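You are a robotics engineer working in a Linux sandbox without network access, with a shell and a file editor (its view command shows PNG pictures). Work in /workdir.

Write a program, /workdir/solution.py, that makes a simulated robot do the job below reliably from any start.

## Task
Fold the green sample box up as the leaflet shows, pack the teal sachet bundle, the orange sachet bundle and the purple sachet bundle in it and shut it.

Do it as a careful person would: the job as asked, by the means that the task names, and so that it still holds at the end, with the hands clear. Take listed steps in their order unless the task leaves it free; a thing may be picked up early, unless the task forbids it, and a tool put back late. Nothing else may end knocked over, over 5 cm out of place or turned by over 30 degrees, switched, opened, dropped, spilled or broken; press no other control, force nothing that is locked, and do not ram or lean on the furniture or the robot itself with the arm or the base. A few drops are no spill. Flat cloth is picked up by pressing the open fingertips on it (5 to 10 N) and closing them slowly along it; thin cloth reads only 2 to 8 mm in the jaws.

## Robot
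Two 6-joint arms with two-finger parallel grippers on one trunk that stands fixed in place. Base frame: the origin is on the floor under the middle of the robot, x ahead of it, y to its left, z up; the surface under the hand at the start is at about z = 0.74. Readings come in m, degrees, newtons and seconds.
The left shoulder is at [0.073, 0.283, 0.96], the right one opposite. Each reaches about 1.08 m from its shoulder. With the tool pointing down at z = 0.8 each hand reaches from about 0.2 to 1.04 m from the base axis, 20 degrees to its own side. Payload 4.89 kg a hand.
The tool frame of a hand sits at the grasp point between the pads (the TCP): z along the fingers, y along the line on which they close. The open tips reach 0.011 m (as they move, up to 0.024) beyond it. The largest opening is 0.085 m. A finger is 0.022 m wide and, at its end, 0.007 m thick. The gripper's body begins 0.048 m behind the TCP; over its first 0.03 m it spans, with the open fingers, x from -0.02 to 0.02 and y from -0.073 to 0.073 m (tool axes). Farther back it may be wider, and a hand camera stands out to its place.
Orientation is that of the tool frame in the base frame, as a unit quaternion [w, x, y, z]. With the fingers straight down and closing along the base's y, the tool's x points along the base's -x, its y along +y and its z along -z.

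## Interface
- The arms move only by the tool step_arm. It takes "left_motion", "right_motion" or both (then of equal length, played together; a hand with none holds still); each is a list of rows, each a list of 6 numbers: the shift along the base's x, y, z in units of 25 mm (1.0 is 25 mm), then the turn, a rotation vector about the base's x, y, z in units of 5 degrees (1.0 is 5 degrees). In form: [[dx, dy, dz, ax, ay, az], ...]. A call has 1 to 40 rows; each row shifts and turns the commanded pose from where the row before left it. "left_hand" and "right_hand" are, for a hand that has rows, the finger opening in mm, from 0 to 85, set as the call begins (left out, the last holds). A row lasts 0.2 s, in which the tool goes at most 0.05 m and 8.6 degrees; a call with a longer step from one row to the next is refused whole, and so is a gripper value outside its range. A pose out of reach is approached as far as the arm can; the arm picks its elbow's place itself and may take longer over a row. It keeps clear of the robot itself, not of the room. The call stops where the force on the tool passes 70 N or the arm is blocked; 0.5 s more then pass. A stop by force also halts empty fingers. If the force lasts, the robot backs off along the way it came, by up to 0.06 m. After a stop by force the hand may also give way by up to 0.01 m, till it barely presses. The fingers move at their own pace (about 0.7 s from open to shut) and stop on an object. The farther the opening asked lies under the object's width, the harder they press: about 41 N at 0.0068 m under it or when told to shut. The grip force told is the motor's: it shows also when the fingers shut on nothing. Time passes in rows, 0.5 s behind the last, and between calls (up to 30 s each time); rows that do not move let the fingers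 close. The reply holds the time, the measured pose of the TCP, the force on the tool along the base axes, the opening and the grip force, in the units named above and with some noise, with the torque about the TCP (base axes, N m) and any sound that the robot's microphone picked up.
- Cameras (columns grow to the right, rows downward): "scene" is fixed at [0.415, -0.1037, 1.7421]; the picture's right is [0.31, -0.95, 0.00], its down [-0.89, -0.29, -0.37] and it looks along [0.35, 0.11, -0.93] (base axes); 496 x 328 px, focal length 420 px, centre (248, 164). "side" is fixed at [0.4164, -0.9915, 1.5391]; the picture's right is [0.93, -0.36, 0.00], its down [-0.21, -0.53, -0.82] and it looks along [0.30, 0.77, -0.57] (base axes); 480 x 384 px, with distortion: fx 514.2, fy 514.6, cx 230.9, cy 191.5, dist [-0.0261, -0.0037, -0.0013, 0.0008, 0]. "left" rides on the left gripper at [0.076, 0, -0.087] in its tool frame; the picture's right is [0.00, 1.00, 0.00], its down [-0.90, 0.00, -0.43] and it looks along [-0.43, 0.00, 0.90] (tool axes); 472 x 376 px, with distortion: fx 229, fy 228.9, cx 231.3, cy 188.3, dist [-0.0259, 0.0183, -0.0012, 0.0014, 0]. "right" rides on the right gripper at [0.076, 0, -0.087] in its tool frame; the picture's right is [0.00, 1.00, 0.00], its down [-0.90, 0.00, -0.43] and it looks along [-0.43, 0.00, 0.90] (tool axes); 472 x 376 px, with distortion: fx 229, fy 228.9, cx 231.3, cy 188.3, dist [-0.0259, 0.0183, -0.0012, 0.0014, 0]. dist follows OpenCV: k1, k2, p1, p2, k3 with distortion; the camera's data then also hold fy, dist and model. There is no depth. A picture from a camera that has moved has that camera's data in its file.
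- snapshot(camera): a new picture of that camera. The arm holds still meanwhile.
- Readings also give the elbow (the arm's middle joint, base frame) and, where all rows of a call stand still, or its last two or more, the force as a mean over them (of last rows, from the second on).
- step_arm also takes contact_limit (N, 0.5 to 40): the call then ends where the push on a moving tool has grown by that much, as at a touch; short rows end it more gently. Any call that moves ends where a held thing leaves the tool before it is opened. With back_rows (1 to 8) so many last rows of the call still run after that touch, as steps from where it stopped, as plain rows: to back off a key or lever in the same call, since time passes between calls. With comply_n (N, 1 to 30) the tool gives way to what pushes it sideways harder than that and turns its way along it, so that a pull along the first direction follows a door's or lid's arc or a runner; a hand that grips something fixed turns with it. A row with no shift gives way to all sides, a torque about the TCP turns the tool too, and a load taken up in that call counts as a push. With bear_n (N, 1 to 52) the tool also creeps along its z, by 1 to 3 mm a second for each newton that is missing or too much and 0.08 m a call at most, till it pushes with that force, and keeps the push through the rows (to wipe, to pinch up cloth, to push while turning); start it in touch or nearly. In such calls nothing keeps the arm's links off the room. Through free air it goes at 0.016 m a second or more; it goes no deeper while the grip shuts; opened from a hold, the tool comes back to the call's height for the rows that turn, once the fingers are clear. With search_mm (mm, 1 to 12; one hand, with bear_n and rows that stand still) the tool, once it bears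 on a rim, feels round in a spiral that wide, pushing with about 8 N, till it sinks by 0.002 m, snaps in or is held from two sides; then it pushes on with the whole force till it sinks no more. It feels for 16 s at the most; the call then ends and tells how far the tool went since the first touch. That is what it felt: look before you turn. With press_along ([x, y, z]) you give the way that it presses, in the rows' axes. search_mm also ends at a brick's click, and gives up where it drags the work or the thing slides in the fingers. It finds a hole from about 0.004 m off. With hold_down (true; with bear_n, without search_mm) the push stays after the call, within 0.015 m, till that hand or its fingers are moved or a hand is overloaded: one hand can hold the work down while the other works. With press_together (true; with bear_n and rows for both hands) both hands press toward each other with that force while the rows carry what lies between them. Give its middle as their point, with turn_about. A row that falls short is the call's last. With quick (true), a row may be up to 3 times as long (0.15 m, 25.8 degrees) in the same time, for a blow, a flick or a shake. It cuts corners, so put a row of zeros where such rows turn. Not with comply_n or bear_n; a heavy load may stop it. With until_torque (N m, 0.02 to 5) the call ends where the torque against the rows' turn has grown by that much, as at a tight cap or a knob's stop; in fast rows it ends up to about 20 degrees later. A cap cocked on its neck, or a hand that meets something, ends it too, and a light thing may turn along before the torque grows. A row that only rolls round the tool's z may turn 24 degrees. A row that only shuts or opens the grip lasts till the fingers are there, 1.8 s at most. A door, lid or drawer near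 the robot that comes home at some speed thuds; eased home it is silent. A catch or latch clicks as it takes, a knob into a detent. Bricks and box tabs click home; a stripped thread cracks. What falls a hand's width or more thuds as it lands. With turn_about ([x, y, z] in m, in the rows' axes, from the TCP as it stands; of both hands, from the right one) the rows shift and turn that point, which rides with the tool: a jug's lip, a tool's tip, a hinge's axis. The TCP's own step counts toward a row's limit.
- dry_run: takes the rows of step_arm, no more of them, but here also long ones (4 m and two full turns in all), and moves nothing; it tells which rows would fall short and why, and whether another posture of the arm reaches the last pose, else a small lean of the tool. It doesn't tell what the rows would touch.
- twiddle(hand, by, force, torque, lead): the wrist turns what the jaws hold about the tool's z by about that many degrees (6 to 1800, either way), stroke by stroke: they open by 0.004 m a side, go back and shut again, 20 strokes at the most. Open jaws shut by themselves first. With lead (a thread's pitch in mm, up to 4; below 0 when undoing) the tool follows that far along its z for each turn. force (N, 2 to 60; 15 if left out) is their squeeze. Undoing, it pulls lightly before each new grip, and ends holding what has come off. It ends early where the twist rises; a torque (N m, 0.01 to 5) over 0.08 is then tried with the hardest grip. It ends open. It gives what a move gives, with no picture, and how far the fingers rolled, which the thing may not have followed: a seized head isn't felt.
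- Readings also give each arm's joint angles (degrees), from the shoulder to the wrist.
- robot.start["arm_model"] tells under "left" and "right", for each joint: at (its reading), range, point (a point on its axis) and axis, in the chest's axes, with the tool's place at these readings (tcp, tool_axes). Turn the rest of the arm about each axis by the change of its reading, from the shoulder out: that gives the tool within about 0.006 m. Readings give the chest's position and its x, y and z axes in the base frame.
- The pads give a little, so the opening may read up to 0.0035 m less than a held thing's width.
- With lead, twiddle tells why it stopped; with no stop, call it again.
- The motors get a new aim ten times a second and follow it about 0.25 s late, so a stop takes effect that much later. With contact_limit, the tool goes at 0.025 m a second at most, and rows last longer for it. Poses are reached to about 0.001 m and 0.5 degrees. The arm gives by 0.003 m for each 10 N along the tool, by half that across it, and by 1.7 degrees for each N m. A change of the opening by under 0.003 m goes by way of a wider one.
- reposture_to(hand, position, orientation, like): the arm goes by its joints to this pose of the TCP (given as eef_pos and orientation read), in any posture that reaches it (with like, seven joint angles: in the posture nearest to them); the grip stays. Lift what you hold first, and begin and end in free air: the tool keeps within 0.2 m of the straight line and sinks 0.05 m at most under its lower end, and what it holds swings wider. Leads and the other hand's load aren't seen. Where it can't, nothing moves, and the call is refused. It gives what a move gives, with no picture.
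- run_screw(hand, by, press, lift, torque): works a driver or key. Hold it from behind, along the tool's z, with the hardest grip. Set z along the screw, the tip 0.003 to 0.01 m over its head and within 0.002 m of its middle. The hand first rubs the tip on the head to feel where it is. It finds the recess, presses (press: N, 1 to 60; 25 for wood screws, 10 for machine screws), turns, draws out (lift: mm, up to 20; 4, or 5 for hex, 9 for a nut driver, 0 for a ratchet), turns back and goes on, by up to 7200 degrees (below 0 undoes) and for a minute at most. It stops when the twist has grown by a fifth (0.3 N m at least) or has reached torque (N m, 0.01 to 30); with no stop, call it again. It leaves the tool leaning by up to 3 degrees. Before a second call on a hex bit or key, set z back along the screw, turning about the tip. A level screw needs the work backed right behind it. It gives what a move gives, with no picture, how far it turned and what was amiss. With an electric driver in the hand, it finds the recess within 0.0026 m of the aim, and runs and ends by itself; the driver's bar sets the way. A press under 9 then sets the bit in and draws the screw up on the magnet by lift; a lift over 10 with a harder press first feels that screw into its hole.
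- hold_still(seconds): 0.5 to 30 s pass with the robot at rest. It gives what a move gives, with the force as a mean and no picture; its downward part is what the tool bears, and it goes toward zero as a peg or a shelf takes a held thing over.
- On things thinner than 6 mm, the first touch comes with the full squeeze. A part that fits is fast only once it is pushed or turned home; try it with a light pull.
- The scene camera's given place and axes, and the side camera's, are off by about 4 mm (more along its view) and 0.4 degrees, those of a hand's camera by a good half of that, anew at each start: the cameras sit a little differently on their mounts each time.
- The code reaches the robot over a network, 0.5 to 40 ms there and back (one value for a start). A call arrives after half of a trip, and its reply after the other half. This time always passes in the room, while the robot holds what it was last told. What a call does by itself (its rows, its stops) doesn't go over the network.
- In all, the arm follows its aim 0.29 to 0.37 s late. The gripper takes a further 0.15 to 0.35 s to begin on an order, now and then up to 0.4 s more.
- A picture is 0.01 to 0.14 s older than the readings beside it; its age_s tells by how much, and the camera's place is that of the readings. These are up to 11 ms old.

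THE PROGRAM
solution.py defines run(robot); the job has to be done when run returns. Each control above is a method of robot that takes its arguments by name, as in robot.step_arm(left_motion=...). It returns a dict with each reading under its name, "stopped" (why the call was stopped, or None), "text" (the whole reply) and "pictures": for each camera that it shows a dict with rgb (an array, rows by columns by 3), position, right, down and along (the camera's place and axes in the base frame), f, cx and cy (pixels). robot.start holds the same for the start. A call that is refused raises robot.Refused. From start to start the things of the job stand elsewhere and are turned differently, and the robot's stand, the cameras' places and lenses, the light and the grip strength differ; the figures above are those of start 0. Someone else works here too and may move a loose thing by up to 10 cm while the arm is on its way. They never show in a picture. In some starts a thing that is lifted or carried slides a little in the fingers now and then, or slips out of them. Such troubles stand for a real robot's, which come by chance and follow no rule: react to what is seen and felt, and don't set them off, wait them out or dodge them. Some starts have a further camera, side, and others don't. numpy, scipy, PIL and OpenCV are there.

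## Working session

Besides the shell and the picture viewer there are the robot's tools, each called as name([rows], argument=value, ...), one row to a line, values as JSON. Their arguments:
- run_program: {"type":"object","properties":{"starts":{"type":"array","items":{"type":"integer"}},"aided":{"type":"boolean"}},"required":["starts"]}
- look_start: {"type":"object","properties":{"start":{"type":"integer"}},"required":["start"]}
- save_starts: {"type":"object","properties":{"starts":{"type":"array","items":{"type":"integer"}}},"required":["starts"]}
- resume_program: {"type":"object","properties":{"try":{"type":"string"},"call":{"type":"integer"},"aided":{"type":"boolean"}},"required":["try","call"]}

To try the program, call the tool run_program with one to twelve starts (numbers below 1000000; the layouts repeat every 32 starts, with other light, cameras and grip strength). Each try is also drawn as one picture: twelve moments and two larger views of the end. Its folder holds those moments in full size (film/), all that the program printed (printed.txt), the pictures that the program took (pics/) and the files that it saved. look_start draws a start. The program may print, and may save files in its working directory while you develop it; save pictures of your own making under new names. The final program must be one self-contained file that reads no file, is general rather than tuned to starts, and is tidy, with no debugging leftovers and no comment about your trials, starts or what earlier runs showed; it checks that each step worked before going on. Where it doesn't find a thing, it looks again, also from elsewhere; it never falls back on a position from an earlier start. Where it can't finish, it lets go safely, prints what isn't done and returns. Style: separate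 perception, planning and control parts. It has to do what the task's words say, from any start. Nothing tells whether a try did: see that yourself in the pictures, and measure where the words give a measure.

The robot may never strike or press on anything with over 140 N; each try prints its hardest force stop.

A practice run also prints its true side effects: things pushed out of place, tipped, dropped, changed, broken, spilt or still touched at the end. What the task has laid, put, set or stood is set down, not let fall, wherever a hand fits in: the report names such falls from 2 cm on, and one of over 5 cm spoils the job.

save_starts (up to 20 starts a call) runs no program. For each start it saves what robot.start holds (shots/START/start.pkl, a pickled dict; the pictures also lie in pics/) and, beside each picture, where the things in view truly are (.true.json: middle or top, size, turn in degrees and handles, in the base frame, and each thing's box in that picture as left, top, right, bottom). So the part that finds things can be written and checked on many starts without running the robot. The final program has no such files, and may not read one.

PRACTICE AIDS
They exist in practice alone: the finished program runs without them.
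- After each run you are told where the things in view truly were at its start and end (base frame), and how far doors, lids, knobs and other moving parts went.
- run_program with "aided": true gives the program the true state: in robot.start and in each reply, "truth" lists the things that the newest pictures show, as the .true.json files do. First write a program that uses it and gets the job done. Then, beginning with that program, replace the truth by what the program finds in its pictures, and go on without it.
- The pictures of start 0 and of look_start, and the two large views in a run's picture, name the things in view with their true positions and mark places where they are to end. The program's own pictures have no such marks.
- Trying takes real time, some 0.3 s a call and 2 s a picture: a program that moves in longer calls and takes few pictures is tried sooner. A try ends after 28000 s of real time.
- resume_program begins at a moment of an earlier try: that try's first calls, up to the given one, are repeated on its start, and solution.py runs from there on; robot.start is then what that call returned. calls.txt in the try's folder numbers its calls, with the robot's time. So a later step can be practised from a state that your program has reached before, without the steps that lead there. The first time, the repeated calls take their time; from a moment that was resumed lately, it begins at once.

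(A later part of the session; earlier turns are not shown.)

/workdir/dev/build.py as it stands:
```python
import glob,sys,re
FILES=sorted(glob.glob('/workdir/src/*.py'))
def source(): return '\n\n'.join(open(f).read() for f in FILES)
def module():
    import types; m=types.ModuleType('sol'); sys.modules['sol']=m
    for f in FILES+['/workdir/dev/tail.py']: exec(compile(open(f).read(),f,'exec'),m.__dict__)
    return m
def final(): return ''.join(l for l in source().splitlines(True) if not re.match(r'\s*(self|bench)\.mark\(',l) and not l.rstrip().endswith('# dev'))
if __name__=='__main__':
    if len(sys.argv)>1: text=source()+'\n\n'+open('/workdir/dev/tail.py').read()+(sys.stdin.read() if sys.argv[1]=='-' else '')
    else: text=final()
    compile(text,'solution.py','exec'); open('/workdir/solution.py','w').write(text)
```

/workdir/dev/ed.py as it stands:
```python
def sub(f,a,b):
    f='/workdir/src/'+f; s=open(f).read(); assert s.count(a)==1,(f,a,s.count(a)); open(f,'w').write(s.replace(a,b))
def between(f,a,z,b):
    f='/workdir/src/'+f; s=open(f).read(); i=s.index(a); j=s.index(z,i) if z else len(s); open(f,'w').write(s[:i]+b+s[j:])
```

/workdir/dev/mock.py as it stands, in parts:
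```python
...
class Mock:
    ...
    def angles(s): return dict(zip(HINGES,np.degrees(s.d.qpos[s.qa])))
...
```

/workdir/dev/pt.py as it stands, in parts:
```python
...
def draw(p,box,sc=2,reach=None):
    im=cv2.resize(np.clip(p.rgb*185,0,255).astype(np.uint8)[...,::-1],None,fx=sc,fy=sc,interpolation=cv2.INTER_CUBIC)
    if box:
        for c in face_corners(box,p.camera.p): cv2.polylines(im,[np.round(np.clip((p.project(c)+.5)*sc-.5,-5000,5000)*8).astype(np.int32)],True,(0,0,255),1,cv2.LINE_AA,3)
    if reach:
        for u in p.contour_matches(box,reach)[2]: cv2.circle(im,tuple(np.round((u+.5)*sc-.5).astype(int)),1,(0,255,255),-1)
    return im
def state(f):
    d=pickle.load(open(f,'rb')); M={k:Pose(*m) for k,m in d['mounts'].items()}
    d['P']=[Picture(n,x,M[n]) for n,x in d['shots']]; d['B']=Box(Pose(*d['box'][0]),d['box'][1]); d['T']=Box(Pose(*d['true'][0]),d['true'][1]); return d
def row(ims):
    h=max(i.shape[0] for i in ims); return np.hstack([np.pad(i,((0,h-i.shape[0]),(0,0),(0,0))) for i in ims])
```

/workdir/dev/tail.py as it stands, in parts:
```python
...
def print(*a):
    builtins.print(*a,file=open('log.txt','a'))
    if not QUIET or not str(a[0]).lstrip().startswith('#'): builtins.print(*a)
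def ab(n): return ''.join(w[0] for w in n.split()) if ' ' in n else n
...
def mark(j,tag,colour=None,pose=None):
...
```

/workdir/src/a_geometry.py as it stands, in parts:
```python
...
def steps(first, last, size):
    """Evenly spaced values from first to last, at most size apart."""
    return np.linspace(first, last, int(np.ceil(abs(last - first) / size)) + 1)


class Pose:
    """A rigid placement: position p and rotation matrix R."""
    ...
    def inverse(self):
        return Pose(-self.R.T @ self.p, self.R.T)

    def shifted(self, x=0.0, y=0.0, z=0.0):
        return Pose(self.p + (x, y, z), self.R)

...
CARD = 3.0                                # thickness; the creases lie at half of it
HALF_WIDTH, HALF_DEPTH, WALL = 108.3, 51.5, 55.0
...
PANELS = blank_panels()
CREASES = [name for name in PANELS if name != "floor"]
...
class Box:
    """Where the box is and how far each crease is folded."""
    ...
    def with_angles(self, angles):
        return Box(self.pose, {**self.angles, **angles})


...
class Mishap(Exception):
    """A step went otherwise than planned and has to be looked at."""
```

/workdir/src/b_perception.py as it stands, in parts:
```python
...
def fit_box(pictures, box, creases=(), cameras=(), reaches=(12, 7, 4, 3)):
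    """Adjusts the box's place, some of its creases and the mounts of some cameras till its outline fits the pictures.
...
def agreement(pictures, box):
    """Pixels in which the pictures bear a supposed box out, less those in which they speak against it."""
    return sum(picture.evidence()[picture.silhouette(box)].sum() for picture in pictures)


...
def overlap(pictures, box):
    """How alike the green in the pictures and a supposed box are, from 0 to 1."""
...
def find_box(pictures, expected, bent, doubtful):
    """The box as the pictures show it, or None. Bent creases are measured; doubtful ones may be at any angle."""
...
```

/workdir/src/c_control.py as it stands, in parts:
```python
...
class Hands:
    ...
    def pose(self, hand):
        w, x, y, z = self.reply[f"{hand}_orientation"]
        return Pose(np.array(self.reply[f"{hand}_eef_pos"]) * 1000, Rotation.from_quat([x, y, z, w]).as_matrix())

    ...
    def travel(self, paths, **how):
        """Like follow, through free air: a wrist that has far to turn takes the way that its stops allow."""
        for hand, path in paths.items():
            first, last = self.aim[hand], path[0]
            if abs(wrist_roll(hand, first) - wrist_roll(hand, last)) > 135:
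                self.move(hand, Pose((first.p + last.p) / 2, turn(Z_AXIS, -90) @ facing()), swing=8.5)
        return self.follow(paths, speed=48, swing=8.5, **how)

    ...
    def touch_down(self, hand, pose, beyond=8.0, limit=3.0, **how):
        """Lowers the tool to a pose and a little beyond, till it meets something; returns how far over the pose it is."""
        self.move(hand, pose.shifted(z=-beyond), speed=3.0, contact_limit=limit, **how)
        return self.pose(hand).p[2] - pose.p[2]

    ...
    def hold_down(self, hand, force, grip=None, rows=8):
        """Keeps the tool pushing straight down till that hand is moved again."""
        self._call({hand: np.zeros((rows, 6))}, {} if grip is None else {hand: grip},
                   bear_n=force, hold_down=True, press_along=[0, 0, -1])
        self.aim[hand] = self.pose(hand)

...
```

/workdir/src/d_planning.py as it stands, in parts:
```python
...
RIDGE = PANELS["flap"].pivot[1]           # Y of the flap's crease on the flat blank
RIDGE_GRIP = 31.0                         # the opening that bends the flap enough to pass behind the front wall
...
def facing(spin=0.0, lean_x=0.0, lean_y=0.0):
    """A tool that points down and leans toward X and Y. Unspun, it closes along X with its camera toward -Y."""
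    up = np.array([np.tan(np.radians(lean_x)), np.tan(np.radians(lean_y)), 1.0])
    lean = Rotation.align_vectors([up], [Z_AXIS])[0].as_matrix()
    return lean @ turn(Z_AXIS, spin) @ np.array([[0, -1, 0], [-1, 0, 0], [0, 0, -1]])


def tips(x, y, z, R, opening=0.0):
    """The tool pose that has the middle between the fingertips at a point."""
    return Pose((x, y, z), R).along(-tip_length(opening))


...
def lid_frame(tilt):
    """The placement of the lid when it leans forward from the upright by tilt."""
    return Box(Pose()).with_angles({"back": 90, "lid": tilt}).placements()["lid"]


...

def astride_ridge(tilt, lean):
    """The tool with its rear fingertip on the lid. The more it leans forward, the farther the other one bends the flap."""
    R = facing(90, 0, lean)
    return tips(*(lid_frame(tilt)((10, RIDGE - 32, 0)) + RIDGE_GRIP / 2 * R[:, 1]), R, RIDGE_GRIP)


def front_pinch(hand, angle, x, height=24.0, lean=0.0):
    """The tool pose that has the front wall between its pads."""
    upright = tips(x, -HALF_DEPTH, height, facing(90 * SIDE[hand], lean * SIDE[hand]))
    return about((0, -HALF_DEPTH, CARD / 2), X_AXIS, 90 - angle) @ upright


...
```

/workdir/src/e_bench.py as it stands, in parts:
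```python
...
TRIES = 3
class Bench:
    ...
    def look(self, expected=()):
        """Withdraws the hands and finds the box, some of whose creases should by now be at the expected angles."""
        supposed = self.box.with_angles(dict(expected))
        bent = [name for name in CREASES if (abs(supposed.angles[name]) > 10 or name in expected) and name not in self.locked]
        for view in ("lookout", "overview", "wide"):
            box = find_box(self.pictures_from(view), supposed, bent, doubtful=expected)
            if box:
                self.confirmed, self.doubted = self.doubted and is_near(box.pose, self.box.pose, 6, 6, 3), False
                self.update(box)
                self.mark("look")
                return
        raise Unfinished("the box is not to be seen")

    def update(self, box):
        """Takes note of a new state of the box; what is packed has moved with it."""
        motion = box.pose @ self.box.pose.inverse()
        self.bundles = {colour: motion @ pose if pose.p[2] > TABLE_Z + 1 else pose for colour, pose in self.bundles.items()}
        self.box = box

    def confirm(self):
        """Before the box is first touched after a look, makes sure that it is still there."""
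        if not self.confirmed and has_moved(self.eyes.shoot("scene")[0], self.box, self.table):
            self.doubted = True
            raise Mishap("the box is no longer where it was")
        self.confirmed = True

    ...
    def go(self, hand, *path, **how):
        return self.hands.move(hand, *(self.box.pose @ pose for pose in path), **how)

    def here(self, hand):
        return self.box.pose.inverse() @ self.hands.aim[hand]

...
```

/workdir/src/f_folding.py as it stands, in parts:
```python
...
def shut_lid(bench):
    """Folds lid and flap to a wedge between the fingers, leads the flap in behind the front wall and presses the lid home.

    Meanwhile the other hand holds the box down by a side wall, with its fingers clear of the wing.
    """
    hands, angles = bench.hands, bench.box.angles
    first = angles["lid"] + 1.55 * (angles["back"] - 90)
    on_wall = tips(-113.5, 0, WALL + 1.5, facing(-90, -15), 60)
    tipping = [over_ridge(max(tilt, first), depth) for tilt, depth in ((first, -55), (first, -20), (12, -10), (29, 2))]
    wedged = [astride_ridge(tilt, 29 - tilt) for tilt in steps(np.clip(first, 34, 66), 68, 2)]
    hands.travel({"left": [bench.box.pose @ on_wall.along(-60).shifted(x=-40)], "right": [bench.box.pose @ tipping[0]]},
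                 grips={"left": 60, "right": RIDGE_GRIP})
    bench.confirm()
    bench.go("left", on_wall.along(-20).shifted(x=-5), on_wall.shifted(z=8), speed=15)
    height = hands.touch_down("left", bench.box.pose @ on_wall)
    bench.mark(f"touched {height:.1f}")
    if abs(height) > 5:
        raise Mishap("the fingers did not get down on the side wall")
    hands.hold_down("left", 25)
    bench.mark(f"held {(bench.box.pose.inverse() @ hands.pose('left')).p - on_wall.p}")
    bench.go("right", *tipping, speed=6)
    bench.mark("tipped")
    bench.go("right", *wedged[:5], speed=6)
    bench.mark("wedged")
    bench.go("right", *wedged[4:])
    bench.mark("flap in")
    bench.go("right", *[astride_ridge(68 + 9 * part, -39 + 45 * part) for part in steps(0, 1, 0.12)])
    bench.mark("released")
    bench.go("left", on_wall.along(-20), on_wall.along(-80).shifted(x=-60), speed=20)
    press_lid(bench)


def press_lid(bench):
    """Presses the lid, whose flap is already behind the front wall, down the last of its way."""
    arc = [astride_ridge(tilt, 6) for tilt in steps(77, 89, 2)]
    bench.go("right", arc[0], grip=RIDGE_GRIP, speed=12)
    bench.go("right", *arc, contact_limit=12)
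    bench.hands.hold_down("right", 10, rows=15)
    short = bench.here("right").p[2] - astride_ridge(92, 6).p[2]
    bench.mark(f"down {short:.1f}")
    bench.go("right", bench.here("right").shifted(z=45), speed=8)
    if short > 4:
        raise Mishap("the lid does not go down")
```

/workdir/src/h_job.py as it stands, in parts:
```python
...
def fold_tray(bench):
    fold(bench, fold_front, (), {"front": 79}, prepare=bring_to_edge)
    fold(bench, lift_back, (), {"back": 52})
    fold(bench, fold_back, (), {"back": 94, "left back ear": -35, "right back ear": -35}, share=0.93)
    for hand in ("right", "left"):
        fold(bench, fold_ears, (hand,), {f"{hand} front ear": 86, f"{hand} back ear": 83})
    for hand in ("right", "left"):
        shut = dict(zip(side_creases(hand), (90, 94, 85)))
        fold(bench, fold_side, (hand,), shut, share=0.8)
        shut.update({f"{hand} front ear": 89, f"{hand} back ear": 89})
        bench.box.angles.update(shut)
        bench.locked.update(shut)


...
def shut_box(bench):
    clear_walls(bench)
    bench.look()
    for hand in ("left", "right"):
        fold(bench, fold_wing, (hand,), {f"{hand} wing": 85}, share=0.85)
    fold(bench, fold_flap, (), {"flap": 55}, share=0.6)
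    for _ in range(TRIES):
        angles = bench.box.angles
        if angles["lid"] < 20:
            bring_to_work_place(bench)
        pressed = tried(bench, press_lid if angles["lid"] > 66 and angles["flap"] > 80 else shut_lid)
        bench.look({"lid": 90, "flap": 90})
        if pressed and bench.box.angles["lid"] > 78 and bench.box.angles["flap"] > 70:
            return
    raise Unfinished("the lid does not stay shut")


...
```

View /workdir/runs/061_start12/film.png

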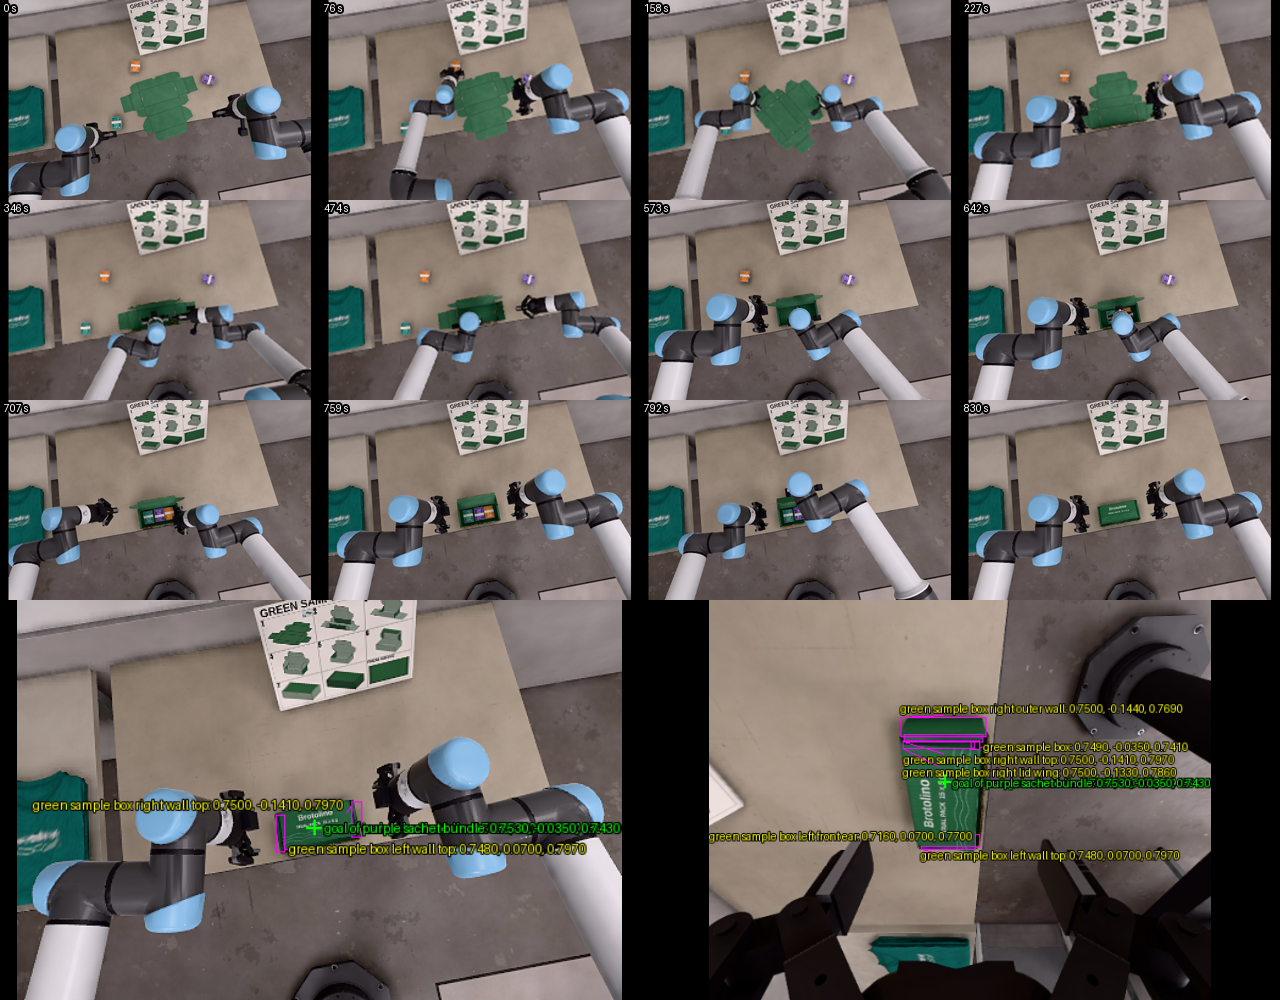

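```bash
cd /workdir && for s in 11 16 6 12 9 15 17 29 1 3; do echo "== $s: $(grep -o 'squeezed [0-9.]*' runs/061_start$s/log.txt | cut -d' ' -f2 | tr '\n' ' ') | $(grep -c 'heard' runs/061_start$s/log.txt) heard | $(grep -o 'wedged.*flap=[0-9]*' runs/061_start$s/log.txt | grep -o 'lid.*') | $(grep -o 'down -[0-9.]* d' runs/061_start$s/log.txt | tr '\n' ' ')"; done; grep -h "heard" runs/061_start*/log.txt | grep -v -i click | cut -c1-160; for s in 9 3 17; do echo == $s; grep -B3 -A3 -E "^(park|pack):" runs/061_start$s/log.txt | cut -c1-170; done; grep -B2 -A1 "OFF" runs/061_start29/log.txt | cut -c1-200
```

```text
== 11: 9.1 9.1  | 2 heard | lid=40 flap=126 | down -8.6 d 
== 16: 13.9 9.0 9.2  | 2 heard | lid=46 flap=132 | down -8.3 d down -1.7 d 
== 6: 9.5 9.5  | 2 heard | lid=38 flap=121 | down -1.6 d 
== 12: 9.2 11.1  | 2 heard | lid=38 flap=127 | down -8.5 d 
== 9: 9.7 9.2  | 2 heard | lid=38 flap=122 | down -2.3 d 
== 15: 8.8 9.6  | 2 heard | lid=39 flap=122 | down -2.2 d 
== 17: 9.4 9.7  | 2 heard | lid=36 flap=124 | down -1.9 d 
== 29: 9.1 9.7  | 2 heard | lid=38 flap=121 | down -1.8 d 
== 1: 9.0 9.6  | 2 heard | lid=39 flap=120 | down -1.8 d 
== 3: 9.2 9.1  | 2 heard | lid=38 flap=119 | down -1.6 d 
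== 9
#236 501S LOOK [658.3 -37.5] -90.6 err[ 0.2 -2.3] 0.1 ov0.95 front=88/89? back=89/88? lfe=84/89 lbe=80/89? lo=87/90 lt=95/91 li=85/88 cpu52
#238 506s inspect teal 0.83 true in box [-332.3   80.3   11. ] yaw-41 t0 err[0. 1. 0.] -1
#241 512s gripped 0.0 true in box [-424.5   96.3   11. ] yaw-41 t0 
pack: the teal bundle is not in the fingers
#246 516S LOOK [658.7 -36.9] -90.6 err[ 0.8 -2.7] 0.0 ov0.95 front=88/89? back=89/88? cpu54
#252 523s inspect teal 0.84 true in box [-423.8   96.2   11. ] yaw-41 t0 err[0. 2. 0.] -1
#255 529s gripped 52.1 true in box [-424.8   97.2   11. ] yaw-42 t0 
== 3
   edge 578.0 {'teal': (array([780., 308.]), array([2., 2.])), 'orange': (array([897., 258.]), array([-3.,  1.])), 'purple': (array([ 664., -252.]), array([0., 1.]))}
#18 37s inspect purple 0.84 true in box [ 177.2 -182.6   11. ] yaw6 t0 err[-1. -1.  0.] -1
#21 42s gripped 0.0 true in box [ 254.7 -231.5   11. ] yaw12 t0 
park: the purple bundle is not in the fingers
#30 51S LOOK [753.3 -14.5] -64.7 err[-0.4  0.5] 0.1 ov0.94  cpu30
#32 56s inspect purple 0.84 true in box [ 255.1 -231.3   11. ] yaw12 t0 err[-1. -1.  0.] -1
#35 61s gripped 52.0 true in box [ 255.1 -231.3   11. ] yaw11 t0 
== 17
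#21 48s gripped 52.0 true in box [225.1 131.6  11. ] yaw8 t0 
   #23 STOP stopped in row 3 (left hand): the held thing left the tool; the commanded pose is now the 
#23 52s set down 16.4 true in box [361.3  36.   11. ] yaw9 t0 
park: the orange bundle is not in the fingers
#32 61S LOOK [875.9 -27.8] 98.6 err[-0.3 -0. ] -0.1 ov0.94  cpu35
#38 77s caged d[-0.2 -0.  -0.5] yaw0 t0  FL [ 0.1 -0.6  2.8] FR [-1.4  1.   2.2] sp16
#41 97s slid d[2.5 1.1 0.5] yaw-0 t0 rfe=-3 FL [ 0.4 -0.1  0.2] FR [0.1 0.4 3. ] sp24
--
#260 572s inspect orange 0.88 true in box [-357.6   72.6   11. ] yaw19 t0 err[-5. -1.  0.] 0
#263 579s gripped 52.1 true in box [-359.6   72.5   11. ] yaw19 t0 
   #264 STOP stopped in row 7 (left hand): the held thing left the tool; the commanded pose is now the 
pack: the orange bundle slipped out of the fingers
#269 586S LOOK [707.9 -32.3] -90.9 err[0.  0.1] -0.2 ov0.92 front=89/88? back=88/88? cpu68
#275 593s inspect orange 0.89 true in box [-327.    45.1   11. ] yaw12 t0 err[-5.  0.  0.] 1
#278 598s gripped 52.1 true in box [-328.    45.1   11. ] yaw13 t0 
#357 732s flap bent d[0.4 2.5 0.5] yaw-0 t1 front=91 back=84 lid=-21 flap=109 rw=84 FL [2.6 4.6 2.9] FR [-2.4 -3.5  2. ] sp173
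#366 742S LOOK [678.1 -25.6] -90.1 err[ -0.3 -16.1] 0.1 ov0.80 front=78/91? back=85/84? lid=0/-8 flap=50/61 lw=85/84 rw=86/84 cpu74
   !!!! OFF []
#370 750s pinched 2.6 d[-0.6 -1.1  4.5] yaw0 t5 front=84 back=84 lid=-8 FL [ 0.  -0.1 -0. ] FR [0.1 0.1 0.2] sp217
```

```bash
cd /workdir && cat > /tmp/v.py <<'E'
import sys; sys.path.insert(0,'/workdir/dev')
from pt import *
from builtins import print
d=state('/workdir/runs/061_start29/state_366.pkl')
P=d['P']; ask=d['ask']; E0=Box(Pose(*ask[0]),ask[1]).with_angles(dict(ask[2]))
print(E0.pose.p,E0.pose.yaw,{k:round(v) for k,v in E0.angles.items()})
print('true',d['T'].pose.p,{k:round(v) for k,v in d['T'].angles.items()})
bent=[n for n in CREASES if (abs(E0.angles[n])>10 or n in ask[2]) and n not in d['locked']]
b1=fit_box(P,E0,bent)[0]; print(b1.pose.p,overlap(P,b1),agreement(P,b1),{k:round(b1.angles[k]) for k in bent})
print('final',overlap(P,d['B']),agreement(P,d['B']),'true',overlap(P,d['T']),agreement(P,d['T']))
cv2.imwrite('/tmp/a.png',np.vstack([row([draw(p,b,1) for p in P]) for b in (d['B'],d['T'])]))
E
python3 /tmp/v.py; grep -B6 "#366" runs/061_start29/log.txt | cut -c1-200
```

```text
[660.5 -25.6 740. ] -89.98553842634628 {'front': 93, 'back': 87, 'lid': 0, 'flap': 55, 'left front ear': 89, 'left back ear': 89, 'left outer': 90, 'left top': 94, 'left inner': 85, 'left wing': 85, 'right front ear': 89, 'right back ear': 89, 'right outer': 90, 'right top': 94, 'right inner': 85, 'right wing': 86}
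true [662.  -25.3 740. ] {'front': 91, 'back': 84, 'lid': -8, 'flap': 61, 'left front ear': 89, 'left back ear': 89, 'left outer': 90, 'left top': 92, 'left inner': 88, 'left wing': 84, 'right front ear': 89, 'right back ear': 89, 'right outer': 90, 'right top': 92, 'right inner': 88, 'right wing': 84}
[663.9 -25.7 740. ] 0.6447849311217317 10065.0 {'front': 93, 'back': 89, 'flap': 55, 'left wing': 84, 'right wing': 83}
final 0.8014143898796451 14102.0 true 0.824317086234601 14687.0
#338 690s pinched 3.2 d[-0.9  1.8  0.5] yaw0 t0 front=91 back=85 lw=84 FL [0.3 0.2 0.5] FR [-0.2 -0.1 -0.1] sp222
#341 702s right wing d[-2.9  2.8  0.5] yaw1 t0 front=91 lid=-3 rw=145 FL [-1.8  1.1  1.1] FR [ 1.  -0.6  0.5] sp261
#348 711S LOOK [660.5 -25.6] -90.0 err[-0.3 -1.5] -0.0 ov0.86 front=93/91? back=87/88? lw=85/84 rw=86/84 cpu71
#353 719s pinched 3.2 d[-0.6  1.5  0.5] yaw-0 t0 front=91 back=88 lw=84 FL [-0.  -0.3  0.7] FR [-0.   0.  -0.1] sp157
#355 724s flap pinched 2.6 d[-0.6  1.5  0.5] yaw-0 t0 front=91 back=88 lw=84 rw=84 FL [ 0.2 -0.3  1.2] FR [-0.1  0.2  0.1] sp163
#357 732s flap bent d[0.4 2.5 0.5] yaw-0 t1 front=91 back=84 lid=-21 flap=109 rw=84 FL [2.6 4.6 2.9] FR [-2.4 -3.5  2. ] sp173
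#366 742S LOOK [678.1 -25.6] -90.1 err[ -0.3 -16.1] 0.1 ov0.80 front=78/91? back=85/84? lid=0/-8 flap=50/61 lw=85/84 rw=86/84 cpu74
```

View /tmp/a.png

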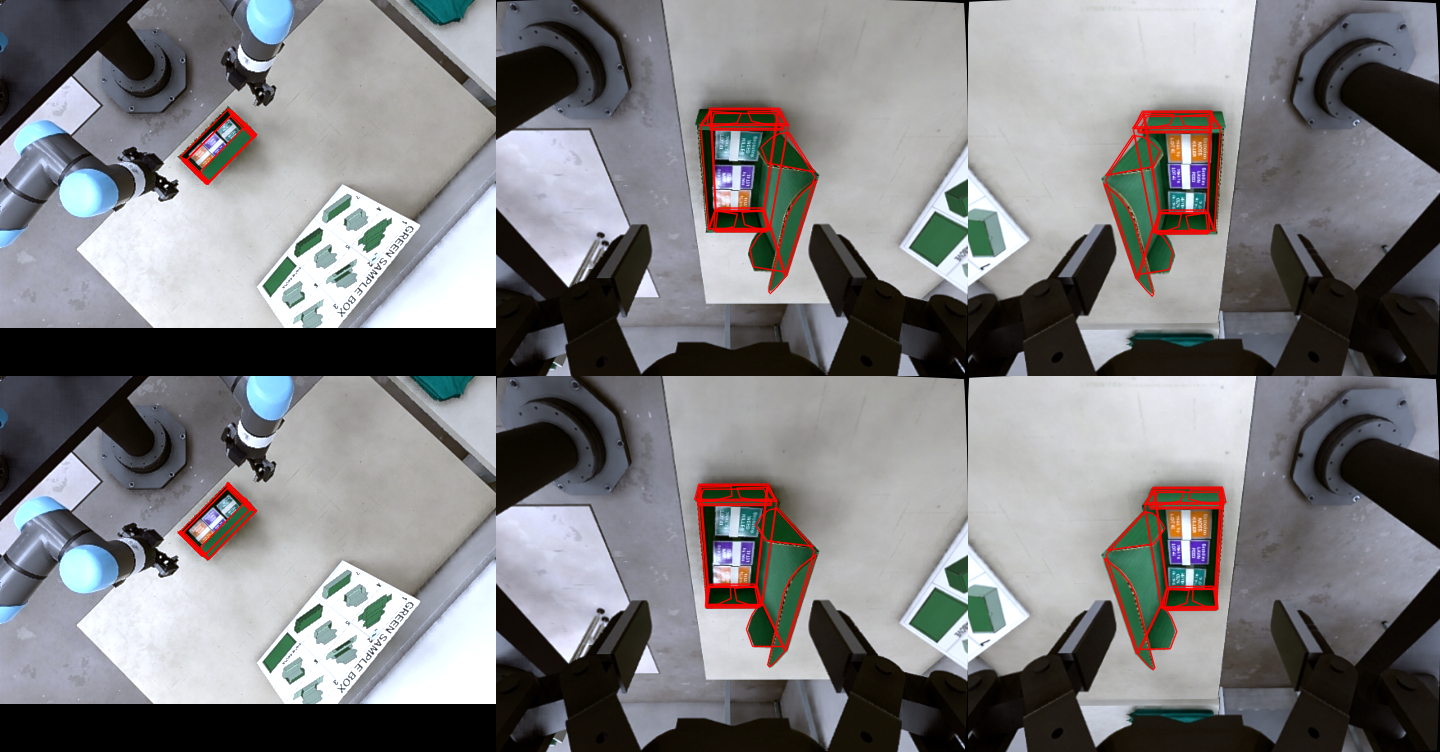

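```bash
cd /workdir && python3 - <<'E'
import sys; sys.path.insert(0,'dev')
from ed import *
between('d_planning.py','def astride_ridge(','def front_pinch(','''def astride_ridge(tilt, lean, behind):
    """The tool with its rear fingertip on the lid, behind the crease. The more it leans forward, the farther the other bends the flap."""
    R = facing(90, 0, lean)
    return tips(*(lid_frame(tilt)((10, RIDGE - behind, 0)) + RIDGE_GRIP / 2 * R[:, 1]), R, RIDGE_GRIP)


''')
sub('f_folding.py','astride_ridge(tilt, 29 - tilt) for','astride_ridge(tilt, 29 - tilt, 30) for')
sub('f_folding.py','''    bench.go("right", *[astride_ridge(68 + 9 * part, -39 + 45 * part) for part in steps(0, 1, 0.12)])
    bench.mark("released")
''','''    bench.go("right", *freed)
    bench.mark("released")
    bench.go("right", freed[-1].shifted(y=-3, z=40), speed=8)
    bench.mark("off")
''')
sub('f_folding.py','''    hands.travel({"left": [bench.box.pose @ on_wall''','''    freed = [astride_ridge(68 + 14 * part, -39 + 45 * part, 30 - 12 * part) for part in steps(0, 1, 0.1)]
    hands.travel({"left": [bench.box.pose @ on_wall''')
between('f_folding.py','def press_lid(bench):',None,'''def press_lid(bench):
    """Presses the lid, whose flap is already behind the front wall, home till a light touch finds that it stays there."""
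    level = tips(10, -28, WALL + CARD, facing(90))
    bench.go("right", level.shifted(z=55), grip=0)
    for _ in range(TRIES):
        ajar = bench.hands.touch_down("right", bench.box.pose @ level, limit=2)
        bench.mark(f"ajar {ajar:.1f}")
        bench.hands.hold_down("right", 9)
        bench.mark(f"down {bench.here('right').p[2] - level.p[2]:.1f}")
        bench.go("right", level.shifted(z=35), speed=8)
        if ajar < 1:
            return
    raise Mishap("the lid does not stay down")
''')
sub('h_job.py','{"flap": 55}, share=0.6','{"flap": 57, "lid": -6}, share=0.6')
E
python3 - <<'E'
import sys; sys.path.insert(0,'/workdir/dev')
from pt import *
from builtins import print
import glob,re
for s in (29,11,16,12,3,6,9,15,17,1):
    L=open(f'/workdir/runs/061_start{s}/log.txt').read(); n=re.search(r'flap bent.*\n(?:.*\n)*?#(\d+) \d+S LOOK',L)[1]
    d=state(f'/workdir/runs/061_start{s}/state_{int(n):03d}.pkl'); P=d['P']; ask=d['ask']; ex={"flap":57,"lid":-6}
    E0=Box(Pose(*ask[0]),ask[1]).with_angles(ex)
    bent=[n for n in CREASES if (abs(E0.angles[n])>10 or n in ex) and n not in d['locked']]
    b=find_box(P,E0,bent,ex); print(s,b.pose.inverse()(d['T'].pose.p)[:2],'old',d['B'].pose.inverse()(d['T'].pose.p)[:2],round(overlap(P,b),2),{ab(k):(round(b.angles[k]),round(d['T'].angles[k])) for k in bent})
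E
```

```text
29 [-0.3 -1.6] old [ -0.3 -16.1] 0.84 {'front': (93, 91), 'back': (84, 84), 'lid': (-8, -8), 'flap': (59, 61), 'lw': (86, 84), 'rw': (88, 84)}
11 [-1.5 -1.7] old [-1.2 -1.1] 0.84 {'front': (89, 88), 'back': (85, 84), 'lid': (-8, -6), 'flap': (57, 59), 'lw': (87, 86), 'rw': (89, 85)}
16 [-0.7 -1.8] old [-1.  -1.1] 0.85 {'front': (86, 86), 'back': (84, 84), 'lid': (-6, -6), 'flap': (56, 58), 'lw': (87, 86), 'rw': (91, 86)}
12 [-1.4 -2.4] old [-1.3 -1.8] 0.87 {'front': (87, 87), 'back': (85, 83), 'lid': (-8, -6), 'flap': (57, 60), 'lw': (92, 88), 'rw': (89, 85)}
3 [-1.2  1.1] old [-1.3  1.5] 0.86 {'front': (93, 91), 'back': (82, 84), 'lid': (-3, -6), 'flap': (57, 59), 'lw': (83, 83), 'rw': (89, 85)}
6 [ 0.2 -1.3] old [ 0.1 -1. ] 0.88 {'front': (86, 86), 'back': (84, 84), 'lid': (-5, -5), 'flap': (56, 58), 'lw': (87, 86), 'rw': (91, 86)}
9 [ 1.1 -5.8] old [ 1.  -0.7] 0.89 {'front': (82, 86), 'back': (88, 84), 'lid': (-10, -7), 'flap': (58, 60), 'lw': (88, 86), 'rw': (92, 89)}
15 [ 0.1 -1.4] old [ 0.6 -1.1] 0.84 {'front': (91, 90), 'back': (84, 84), 'lid': (-7, -8), 'flap': (59, 61), 'lw': (86, 86), 'rw': (88, 85)}
17 [ 0.2 -0. ] old [0.  0.3] 0.85 {'front': (89, 89), 'back': (85, 84), 'lid': (-9, -8), 'flap': (59, 61), 'lw': (87, 85), 'rw': (90, 85)}
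1 [-1.9 -0.1] old [-2.   0.3] 0.85 {'front': (93, 91), 'back': (83, 84), 'lid': (-5, -7), 'flap': (57, 60), 'lw': (88, 86), 'rw': (89, 85)}
```

```bash
cd /workdir && cat > /tmp/v2.py <<'E'
import sys; sys.path.insert(0,'/workdir/dev')
from pt import *
from builtins import print
import glob,re
from multiprocessing import Pool
def one(f):
    d=state(f)
    if len(d['locked'])<10: return None
    P=d['P']; ask=d['ask']; ex=dict(ask[2])
    if 'flap' in ex and 'lid' not in ex: ex={"flap":57,"lid":-6}
    out=[]
    for lock in ({},{'front':88},{'front':88,'back':86.5}):
        E0=Box(Pose(*ask[0]),ask[1]).with_angles(ex).with_angles(lock)
        bent=[n for n in CREASES if (abs(E0.angles[n])>10 or n in ex or n=='lid' and 'back' in lock) and n not in d['locked'] and n not in lock]
        b=find_box(P,E0,bent,ex); out.append(b.pose.inverse()(d['T'].pose.p)[1] if b else 99)
    return ('shut' if ex.get('lid',0)>50 else 'flap' if 'flap' in ex else 'wing' if ex else 'pack'),out
if __name__=='__main__':
    R=[r for r in Pool(2).map(one,sorted(glob.glob('/workdir/runs/061_*/state_[23][0-9][0-9].pkl')+glob.glob('/workdir/runs/061_*/state_4[0-9][0-9].pkl'))) if r]
    for k in ('pack','wing','flap','shut'):
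        A=np.array([o for t,o in R if t==k]); print(k,len(A),'mean',A.mean(0),'sd',A.std(0),'max',np.abs(A).max(0))
E
OMP_NUM_THREADS=1 timeout 570 python3 /tmp/v2.py
```

```text
pack 54 mean [-1.8 -2.  -1.4] sd [1.3 0.9 0.9] max [3.8 3.5 3.2]
wing 20 mean [-1.  -1.3 -1.8] sd [0.9 0.8 0.7] max [2.7 2.8 3.1]
flap 10 mean [-1.5 -1.2 -2. ] sd [1.7 1.1 0.8] max [5.8 3.7 3.7]
shut 11 mean [-0.7 -2.3  0. ] sd [2.  1.3 1.3] max [5.5 5.9 2.4]
```

```bash
cd /workdir && python3 - <<'E'
import sys; sys.path.insert(0,'dev')
from ed import *
sub('e_bench.py','''        bent = [name for name in CREASES if (abs(supposed.angles[name]) > 10 or name in expected) and name not in self.locked]
''','''        bent = [name for name in CREASES if name not in self.locked
                and (abs(supposed.angles[name]) > 10 or name in expected or PANELS[name].parent in self.locked)]
''')
sub('e_bench.py','''    def confirm(self):''','''    def lock(self, angles):
        """Takes note that some creases are from now on held at these angles."""
        self.box.angles.update(angles)
        self.locked.update(angles)

    def confirm(self):''')
sub('h_job.py','''        shut.update({f"{hand} front ear": 89, f"{hand} back ear": 89})
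        bench.box.angles.update(shut)
        bench.locked.update(shut)
''','''        bench.lock({**shut, f"{hand} front ear": 89, f"{hand} back ear": 89})
    bench.lock({"front": 88, "back": 87})
''')
sub('h_job.py','"lid": -6','"lid": -9')
sub('f_folding.py','29 - tilt, 30) for','29 - tilt, 29) for')
sub('f_folding.py','30 - 12 * part','29 - 12 * part')
E
sed -n '/^def shut_lid/,$p' src/f_folding.py; timeout 200 python3 - <<'E'
import sys; sys.path.insert(0,'/workdir/dev')
import dummy
dummy.go(12,12.9,-18,-3.8)
E
python3 dev/build.py dev
```

```text
def shut_lid(bench):
    """Folds lid and flap to a wedge between the fingers, leads the flap in behind the front wall and presses the lid home.

    Meanwhile the other hand holds the box down by a side wall, with its fingers clear of the wing.
    """
    hands, angles = bench.hands, bench.box.angles
    first = angles["lid"] + 1.55 * (angles["back"] - 90)
    on_wall = tips(-113.5, 0, WALL + 1.5, facing(-90, -15), 60)
    tipping = [over_ridge(max(tilt, first), depth) for tilt, depth in ((first, -55), (first, -20), (12, -10), (29, 2))]
    wedged = [astride_ridge(tilt, 29 - tilt, 29) for tilt in steps(np.clip(first, 34, 66), 68, 2)]
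    freed = [astride_ridge(68 + 14 * part, -39 + 45 * part, 29 - 12 * part) for part in steps(0, 1, 0.1)]
    hands.travel({"left": [bench.box.pose @ on_wall.along(-60).shifted(x=-40)], "right": [bench.box.pose @ tipping[0]]},
                 grips={"left": 60, "right": RIDGE_GRIP})
    bench.confirm()
    bench.go("left", on_wall.along(-20).shifted(x=-5), on_wall.shifted(z=8), speed=15)
    height = hands.touch_down("left", bench.box.pose @ on_wall)
    bench.mark(f"touched {height:.1f}")
    if abs(height) > 5:
        raise Mishap("the fingers did not get down on the side wall")
    hands.hold_down("left", 25)
    bench.mark(f"held {(bench.box.pose.inverse() @ hands.pose('left')).p - on_wall.p}")
    bench.go("right", *tipping, speed=6)
    bench.mark("tipped")
    bench.go("right", *wedged[:5], speed=6)
    bench.mark("wedged")
    bench.go("right", *wedged[4:])
    bench.mark("flap in")
    bench.go("right", *freed)
    bench.mark("released")
    bench.go("right", freed[-1].shifted(y=-3, z=40), speed=8)
    bench.mark("off")
    bench.go("left", on_wall.along(-20), on_wall.along(-80).shifted(x=-60), speed=20)
    press_lid(bench)


def press_lid(bench):
    """Presses the lid, whose flap is already behind the front wall, home till a light touch finds that it stays there."""
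    level = tips(10, -28, WALL + CARD, facing(90))
    bench.go("right", level.shifted(z=55), grip=0)
    for _ in range(TRIES):
        ajar = bench.hands.touch_down("right", bench.box.pose @ level, limit=2)
        bench.mark(f"ajar {ajar:.1f}")
        bench.hands.hold_down("right", 9)
        bench.mark(f"down {bench.here('right').p[2] - level.p[2]:.1f}")
        bench.go("right", level.shifted(z=35), speed=8)
        if ajar < 1:
            return
    raise Mishap("the lid does not stay down")
12 e678 636s withdraw:21/150/233 park:31/72/132 slide:9/158/265 fold_front:105/79/246 lift_back:25/80/162 fold_back:52/89/233 fold_ears:75/82/154 fold_side:119/92/180 pack:44/83/213 spread:172/78/250 draw_in:164/27/270 fold_wing:131/99/275 fold_flap:104/109/112 shut_lid:85/88/262
```

run_program(starts=[32,34,37,39,40,42,46,50,51,52,56,58], aided=true)

```text
start 32: the program ran to its end; ended at 770 s after 385 calls; force stops 0; side effects: none; picture: runs/062_start32/film.png
truly, at the start (base frame, m): green sample box middle [0.701, -0.051, 0.741], turned -75.0 degrees; teal sachet bundle middle [0.761, 0.212, 0.751], turned -124.0 degrees; green sample box inside top [0.704, -0.05, 0.743], turned -75.0 degrees; orange sachet bundle middle [0.944, 0.346, 0.751], turned 16.0 degrees; purple sachet bundle middle [0.915, -0.265, 0.751], turned 174.0 degrees; green sample box left inner wall middle [0.649, 0.139, 0.741], turned to 0.0 degrees (shut 90.0, open 0.0); green sample box left wall top middle [0.657, 0.11, 0.741], turned to -0.0 degrees (shut 90.0, open 0.0); green sample box right inner wall middle [0.752, -0.241, 0.741], turned to 0.0 degrees (shut 90.0, open 0.0); green sample box left outer wall middle [0.665, 0.08, 0.741], turned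 to -0.0 degrees (shut 90.0, open 0.0); green sample box left front ear middle [0.593, 0.051, 0.741], turned to -0.0 degrees (shut 90.0, open 0.0); green sample box right wall top middle [0.744, -0.212, 0.741], turned to 0.0 degrees (shut 90.0, open 0.0); green sample box right front ear middle [0.659, -0.194, 0.741], turned to -0.0 degrees (shut 90.0, open 0.0); green sample box right outer wall middle [0.736, -0.183, 0.741], turned to -0.0 degrees (shut 90.0, open 0.0); green sample box left back ear middle [0.742, 0.092, 0.741], turned to 0.0 degrees (shut 90.0, open 0.0); green sample box right back ear middle [0.809, -0.154, 0.741], turned to 0.0 degrees (shut 90.0, open 0.0); green sample box left lid wing middle [0.822, 0.102, 0.741], turned to 0.0 degrees (shut 90.0, open 0.0)
truly, at the end (base frame, m): green sample box middle [0.662, -0.027, 0.741], turned -90.0 degrees; teal sachet bundle middle [0.661, 0.032, 0.754], turned 180.0 degrees; green sample box inside top [0.666, -0.027, 0.743], turned -90.0 degrees; orange sachet bundle middle [0.668, -0.086, 0.754], turned 2.0 degrees; purple sachet bundle middle [0.665, -0.024, 0.754], turned 180.0 degrees; green sample box right wall top middle [0.662, -0.132, 0.797], turned to 90.2 degrees (shut 90.0, open 0.0); green sample box left wall top middle [0.662, 0.079, 0.796], turned to 90.7 degrees (shut 90.0, open 0.0); green sample box right lid wing middle [0.663, -0.124, 0.774], turned to 88.9 degrees (shut 90.0, open 0.0); green sample box left lid wing middle [0.663, 0.071, 0.774], turned to 88.9 degrees (shut 90.0, open 0.0); green sample box right outer wall middle [0.662, -0.135, 0.769], turned to 89.5 degrees (shut 90.0, open 0.0); green sample box right inner wall middle [0.662, -0.128, 0.77], turned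 to 89.1 degrees (shut 90.0, open 0.0); green sample box right front ear middle [0.63, -0.132, 0.77], turned to 89.4 degrees (shut 90.0, open 0.0); green sample box left outer wall middle [0.662, 0.082, 0.769], turned to 89.5 degrees (shut 90.0, open 0.0); green sample box left inner wall middle [0.662, 0.075, 0.77], turned to 88.6 degrees (shut 90.0, open 0.0); green sample box left front ear middle [0.63, 0.078, 0.77], turned to 89.4 degrees (shut 90.0, open 0.0); green sample box right back ear middle [0.691, -0.132, 0.767], turned to 89.4 degrees (shut 90.0, open 0.0)
truly, parts that move: green sample box left inner wall turns from 90 (shut) to 0 (open) degrees: 0 at the start, 0 to 110.1 on the way, 88.6 at the end; green sample box left wall top turns from 90 (shut) to 0 (open) degrees: -0 at the start, -0.9 to 98.8 on the way, 90.7 at the end; green sample box right inner wall turns from 90 (shut) to 0 (open) degrees: 0 at the start, 0 to 110.2 on the way, 89.1 at the end; green sample box left outer wall turns from 90 (shut) to 0 (open) degrees: -0 at the start, -0.1 to 90.4 on the way, 89.5 at the end; green sample box left front ear turns from 90 (shut) to 0 (open) degrees: -0 at the start, -6.4 to 145.5 on the way, 89.4 at the end; green sample box right wall top turns from 90 (shut) to 0 (open) degrees: 0 at the start, 0 to 99.1 on the way, 90.2 at the end; green sample box right front ear turns from 90 (shut) to 0 (open) degrees: -0 at the start, -6.4 to 150.8 on the way, 89.4 at the end; green sample box right outer wall turns from 90 (shut) to 0 (open) degrees: -0 at the start, -0 to 90.4 on the way, 89.5 at the end
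   edge 578.0 {'teal': (array([760., 216.]), array([-1.,  4.])), 'orange': (array([943., 350.]), array([-1.,  4.])), 'purple': (array([ 919., -265.]), array([4., 0.]))}
The box is folded, packed and shut.

start 34: the program ran to its end; ended at 835 s after 411 calls; force stops 0; side effects: none; picture: runs/062_start34/film.png
truly, at the start (base frame, m): green sample box middle [0.808, -0.042, 0.741], turned 144.0 degrees; teal sachet bundle middle [0.778, 0.309, 0.751], turned -162.0 degrees; green sample box inside top [0.806, -0.045, 0.743], turned 144.0 degrees; orange sachet bundle middle [0.905, 0.241, 0.751], turned 114.0 degrees; purple sachet bundle middle [0.874, -0.304, 0.751], turned 73.0 degrees; green sample box tuck flap middle [0.672, -0.228, 0.741], turned to -0.0 degrees (shut 90.0, open 0.0); green sample box right lid wing middle [0.621, -0.099, 0.741], turned to 0.0 degrees (shut 90.0, open 0.0); green sample box right inner wall middle [0.65, 0.075, 0.741], turned to 0.0 degrees (shut 90.0, open 0.0); green sample box lid middle [0.715, -0.168, 0.741], turned to -0.0 degrees (shut 90.0, open 0.0); green sample box right wall top middle [0.674, 0.057, 0.741], turned to 0.0 degrees (shut 90.0, open 0.0); green sample box right back ear middle [0.66, -0.029, 0.741], turned to 0.0 degrees (shut 90.0, open 0.0); green sample box right outer wall middle [0.699, 0.039, 0.741], turned to -0.0 degrees (shut 90.0, open 0.0); green sample box right front ear middle [0.752, 0.096, 0.741], turned to -0.0 degrees (shut 90.0, open 0.0); green sample box back wall middle [0.761, -0.106, 0.741], turned to -0.0 degrees (shut 90.0, open 0.0); green sample box left lid wing middle [0.809, -0.238, 0.741], turned to 0.0 degrees (shut 90.0, open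 0.0)
truly, at the end (base frame, m): green sample box middle [0.704, -0.029, 0.741], turned -88.0 degrees; teal sachet bundle middle [0.703, 0.03, 0.754], turned 178.0 degrees; green sample box inside top [0.708, -0.029, 0.743], turned -88.0 degrees; orange sachet bundle middle [0.704, -0.092, 0.754], turned -178.0 degrees; purple sachet bundle middle [0.709, -0.029, 0.754], turned 2.0 degrees; green sample box right wall top middle [0.708, -0.134, 0.797], turned to 89.6 degrees (shut 90.0, open 0.0); green sample box left wall top middle [0.7, 0.076, 0.797], turned to 89.9 degrees (shut 90.0, open 0.0); green sample box right lid wing middle [0.71, -0.126, 0.774], turned to 88.9 degrees (shut 90.0, open 0.0); green sample box left lid wing middle [0.702, 0.068, 0.774], turned to 88.9 degrees (shut 90.0, open 0.0); green sample box right front ear middle [0.676, -0.135, 0.77], turned to 89.4 degrees (shut 90.0, open 0.0); green sample box right outer wall middle [0.708, -0.138, 0.769], turned to 89.5 degrees (shut 90.0, open 0.0); green sample box right inner wall middle [0.708, -0.131, 0.77], turned to 89.6 degrees (shut 90.0, open 0.0); green sample box left outer wall middle [0.7, 0.079, 0.769], turned to 89.5 degrees (shut 90.0, open 0.0); green sample box left inner wall middle [0.7, 0.072, 0.77], turned to 89.3 degrees (shut 90.0, open 0.0); green sample box left front ear middle [0.668, 0.075, 0.77], turned to 89.4 degrees (shut 90.0, open 0.0); green sample box left back ear middle [0.729, 0.077, 0.768], turned to 89.4 degrees (shut 90.0, open 0.0)
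truly, parts that move: green sample box tuck flap turns from 90 (shut) to 0 (open) degrees: -0 at the start, -1.5 to 118.4 on the way, 86.6 at the end; green sample box right lid wing turns from 90 (shut) to 0 (open) degrees: 0 at the start, 0 to 149.8 on the way, 88.9 at the end; green sample box right inner wall turns from 90 (shut) to 0 (open) degrees: 0 at the start, 0 to 110.8 on the way, 89.6 at the end; green sample box lid turns from 90 (shut) to 0 (open) degrees: -0 at the start, -17.6 to 92.6 on the way, 92.6 at the end; green sample box right wall top turns from 90 (shut) to 0 (open) degrees: 0 at the start, 0 to 99.3 on the way, 89.6 at the end; green sample box right back ear turns from 90 (shut) to 0 (open) degrees: 0 at the start, -72.8 to 146.9 on the way, 89.4 at the end; green sample box right outer wall turns from 90 (shut) to 0 (open) degrees: -0 at the start, -1.4 to 90.5 on the way, 89.5 at the end; green sample box right front ear turns from 90 (shut) to 0 (open) degrees: -0 at the start, -6 to 151.9 on the way, 89.4 at the end
   edge 626.0 {'teal': (array([779., 312.]), array([1., 3.])), 'orange': (array([906., 241.]), array([1., 0.])), 'purple': (array([ 871., -305.]), array([-3., -1.]))}
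shut_lid: the lid does not stay down
The box is folded, packed and shut.

start 37: the program ran to its end; ended at 801 s after 404 calls; force stops 0; side effects: none; picture: runs/062_start37/film.png
truly, at the start (base frame, m): green sample box middle [0.753, 0.073, 0.742], turned -105.0 degrees; teal sachet bundle middle [0.849, 0.364, 0.751], turned -174.0 degrees; green sample box inside top [0.756, 0.072, 0.743], turned -105.0 degrees; orange sachet bundle middle [0.941, 0.354, 0.751], turned 122.0 degrees; purple sachet bundle middle [0.868, -0.22, 0.751], turned -14.0 degrees; green sample box right inner wall middle [0.702, -0.118, 0.742], turned to 0.0 degrees (shut 90.0, open 0.0); green sample box left front ear middle [0.71, 0.216, 0.742], turned to -0.0 degrees (shut 90.0, open 0.0); green sample box right wall top middle [0.71, -0.089, 0.742], turned to 0.0 degrees (shut 90.0, open 0.0); green sample box right front ear middle [0.645, -0.031, 0.742], turned to -0.0 degrees (shut 90.0, open 0.0); green sample box right outer wall middle [0.718, -0.059, 0.742], turned to -0.0 degrees (shut 90.0, open 0.0); green sample box left inner wall middle [0.803, 0.263, 0.742], turned to -0.0 degrees (shut 90.0, open 0.0); green sample box left wall top middle [0.795, 0.234, 0.742], turned to -0.0 degrees (shut 90.0, open 0.0); green sample box left outer wall middle [0.787, 0.204, 0.742], turned to -0.0 degrees (shut 90.0, open 0.0); green sample box right back ear middle [0.795, -0.07, 0.741], turned to 0.0 degrees (shut 90.0, open 0.0); green sample box front wall middle [0.676, 0.093, 0.742], turned to -0.0 degrees (shut 90.0, open 0.0); green sample box left back ear middle [0.86, 0.176, 0.741], turned to 0.0 degrees (shut 90.0, open 0.0)
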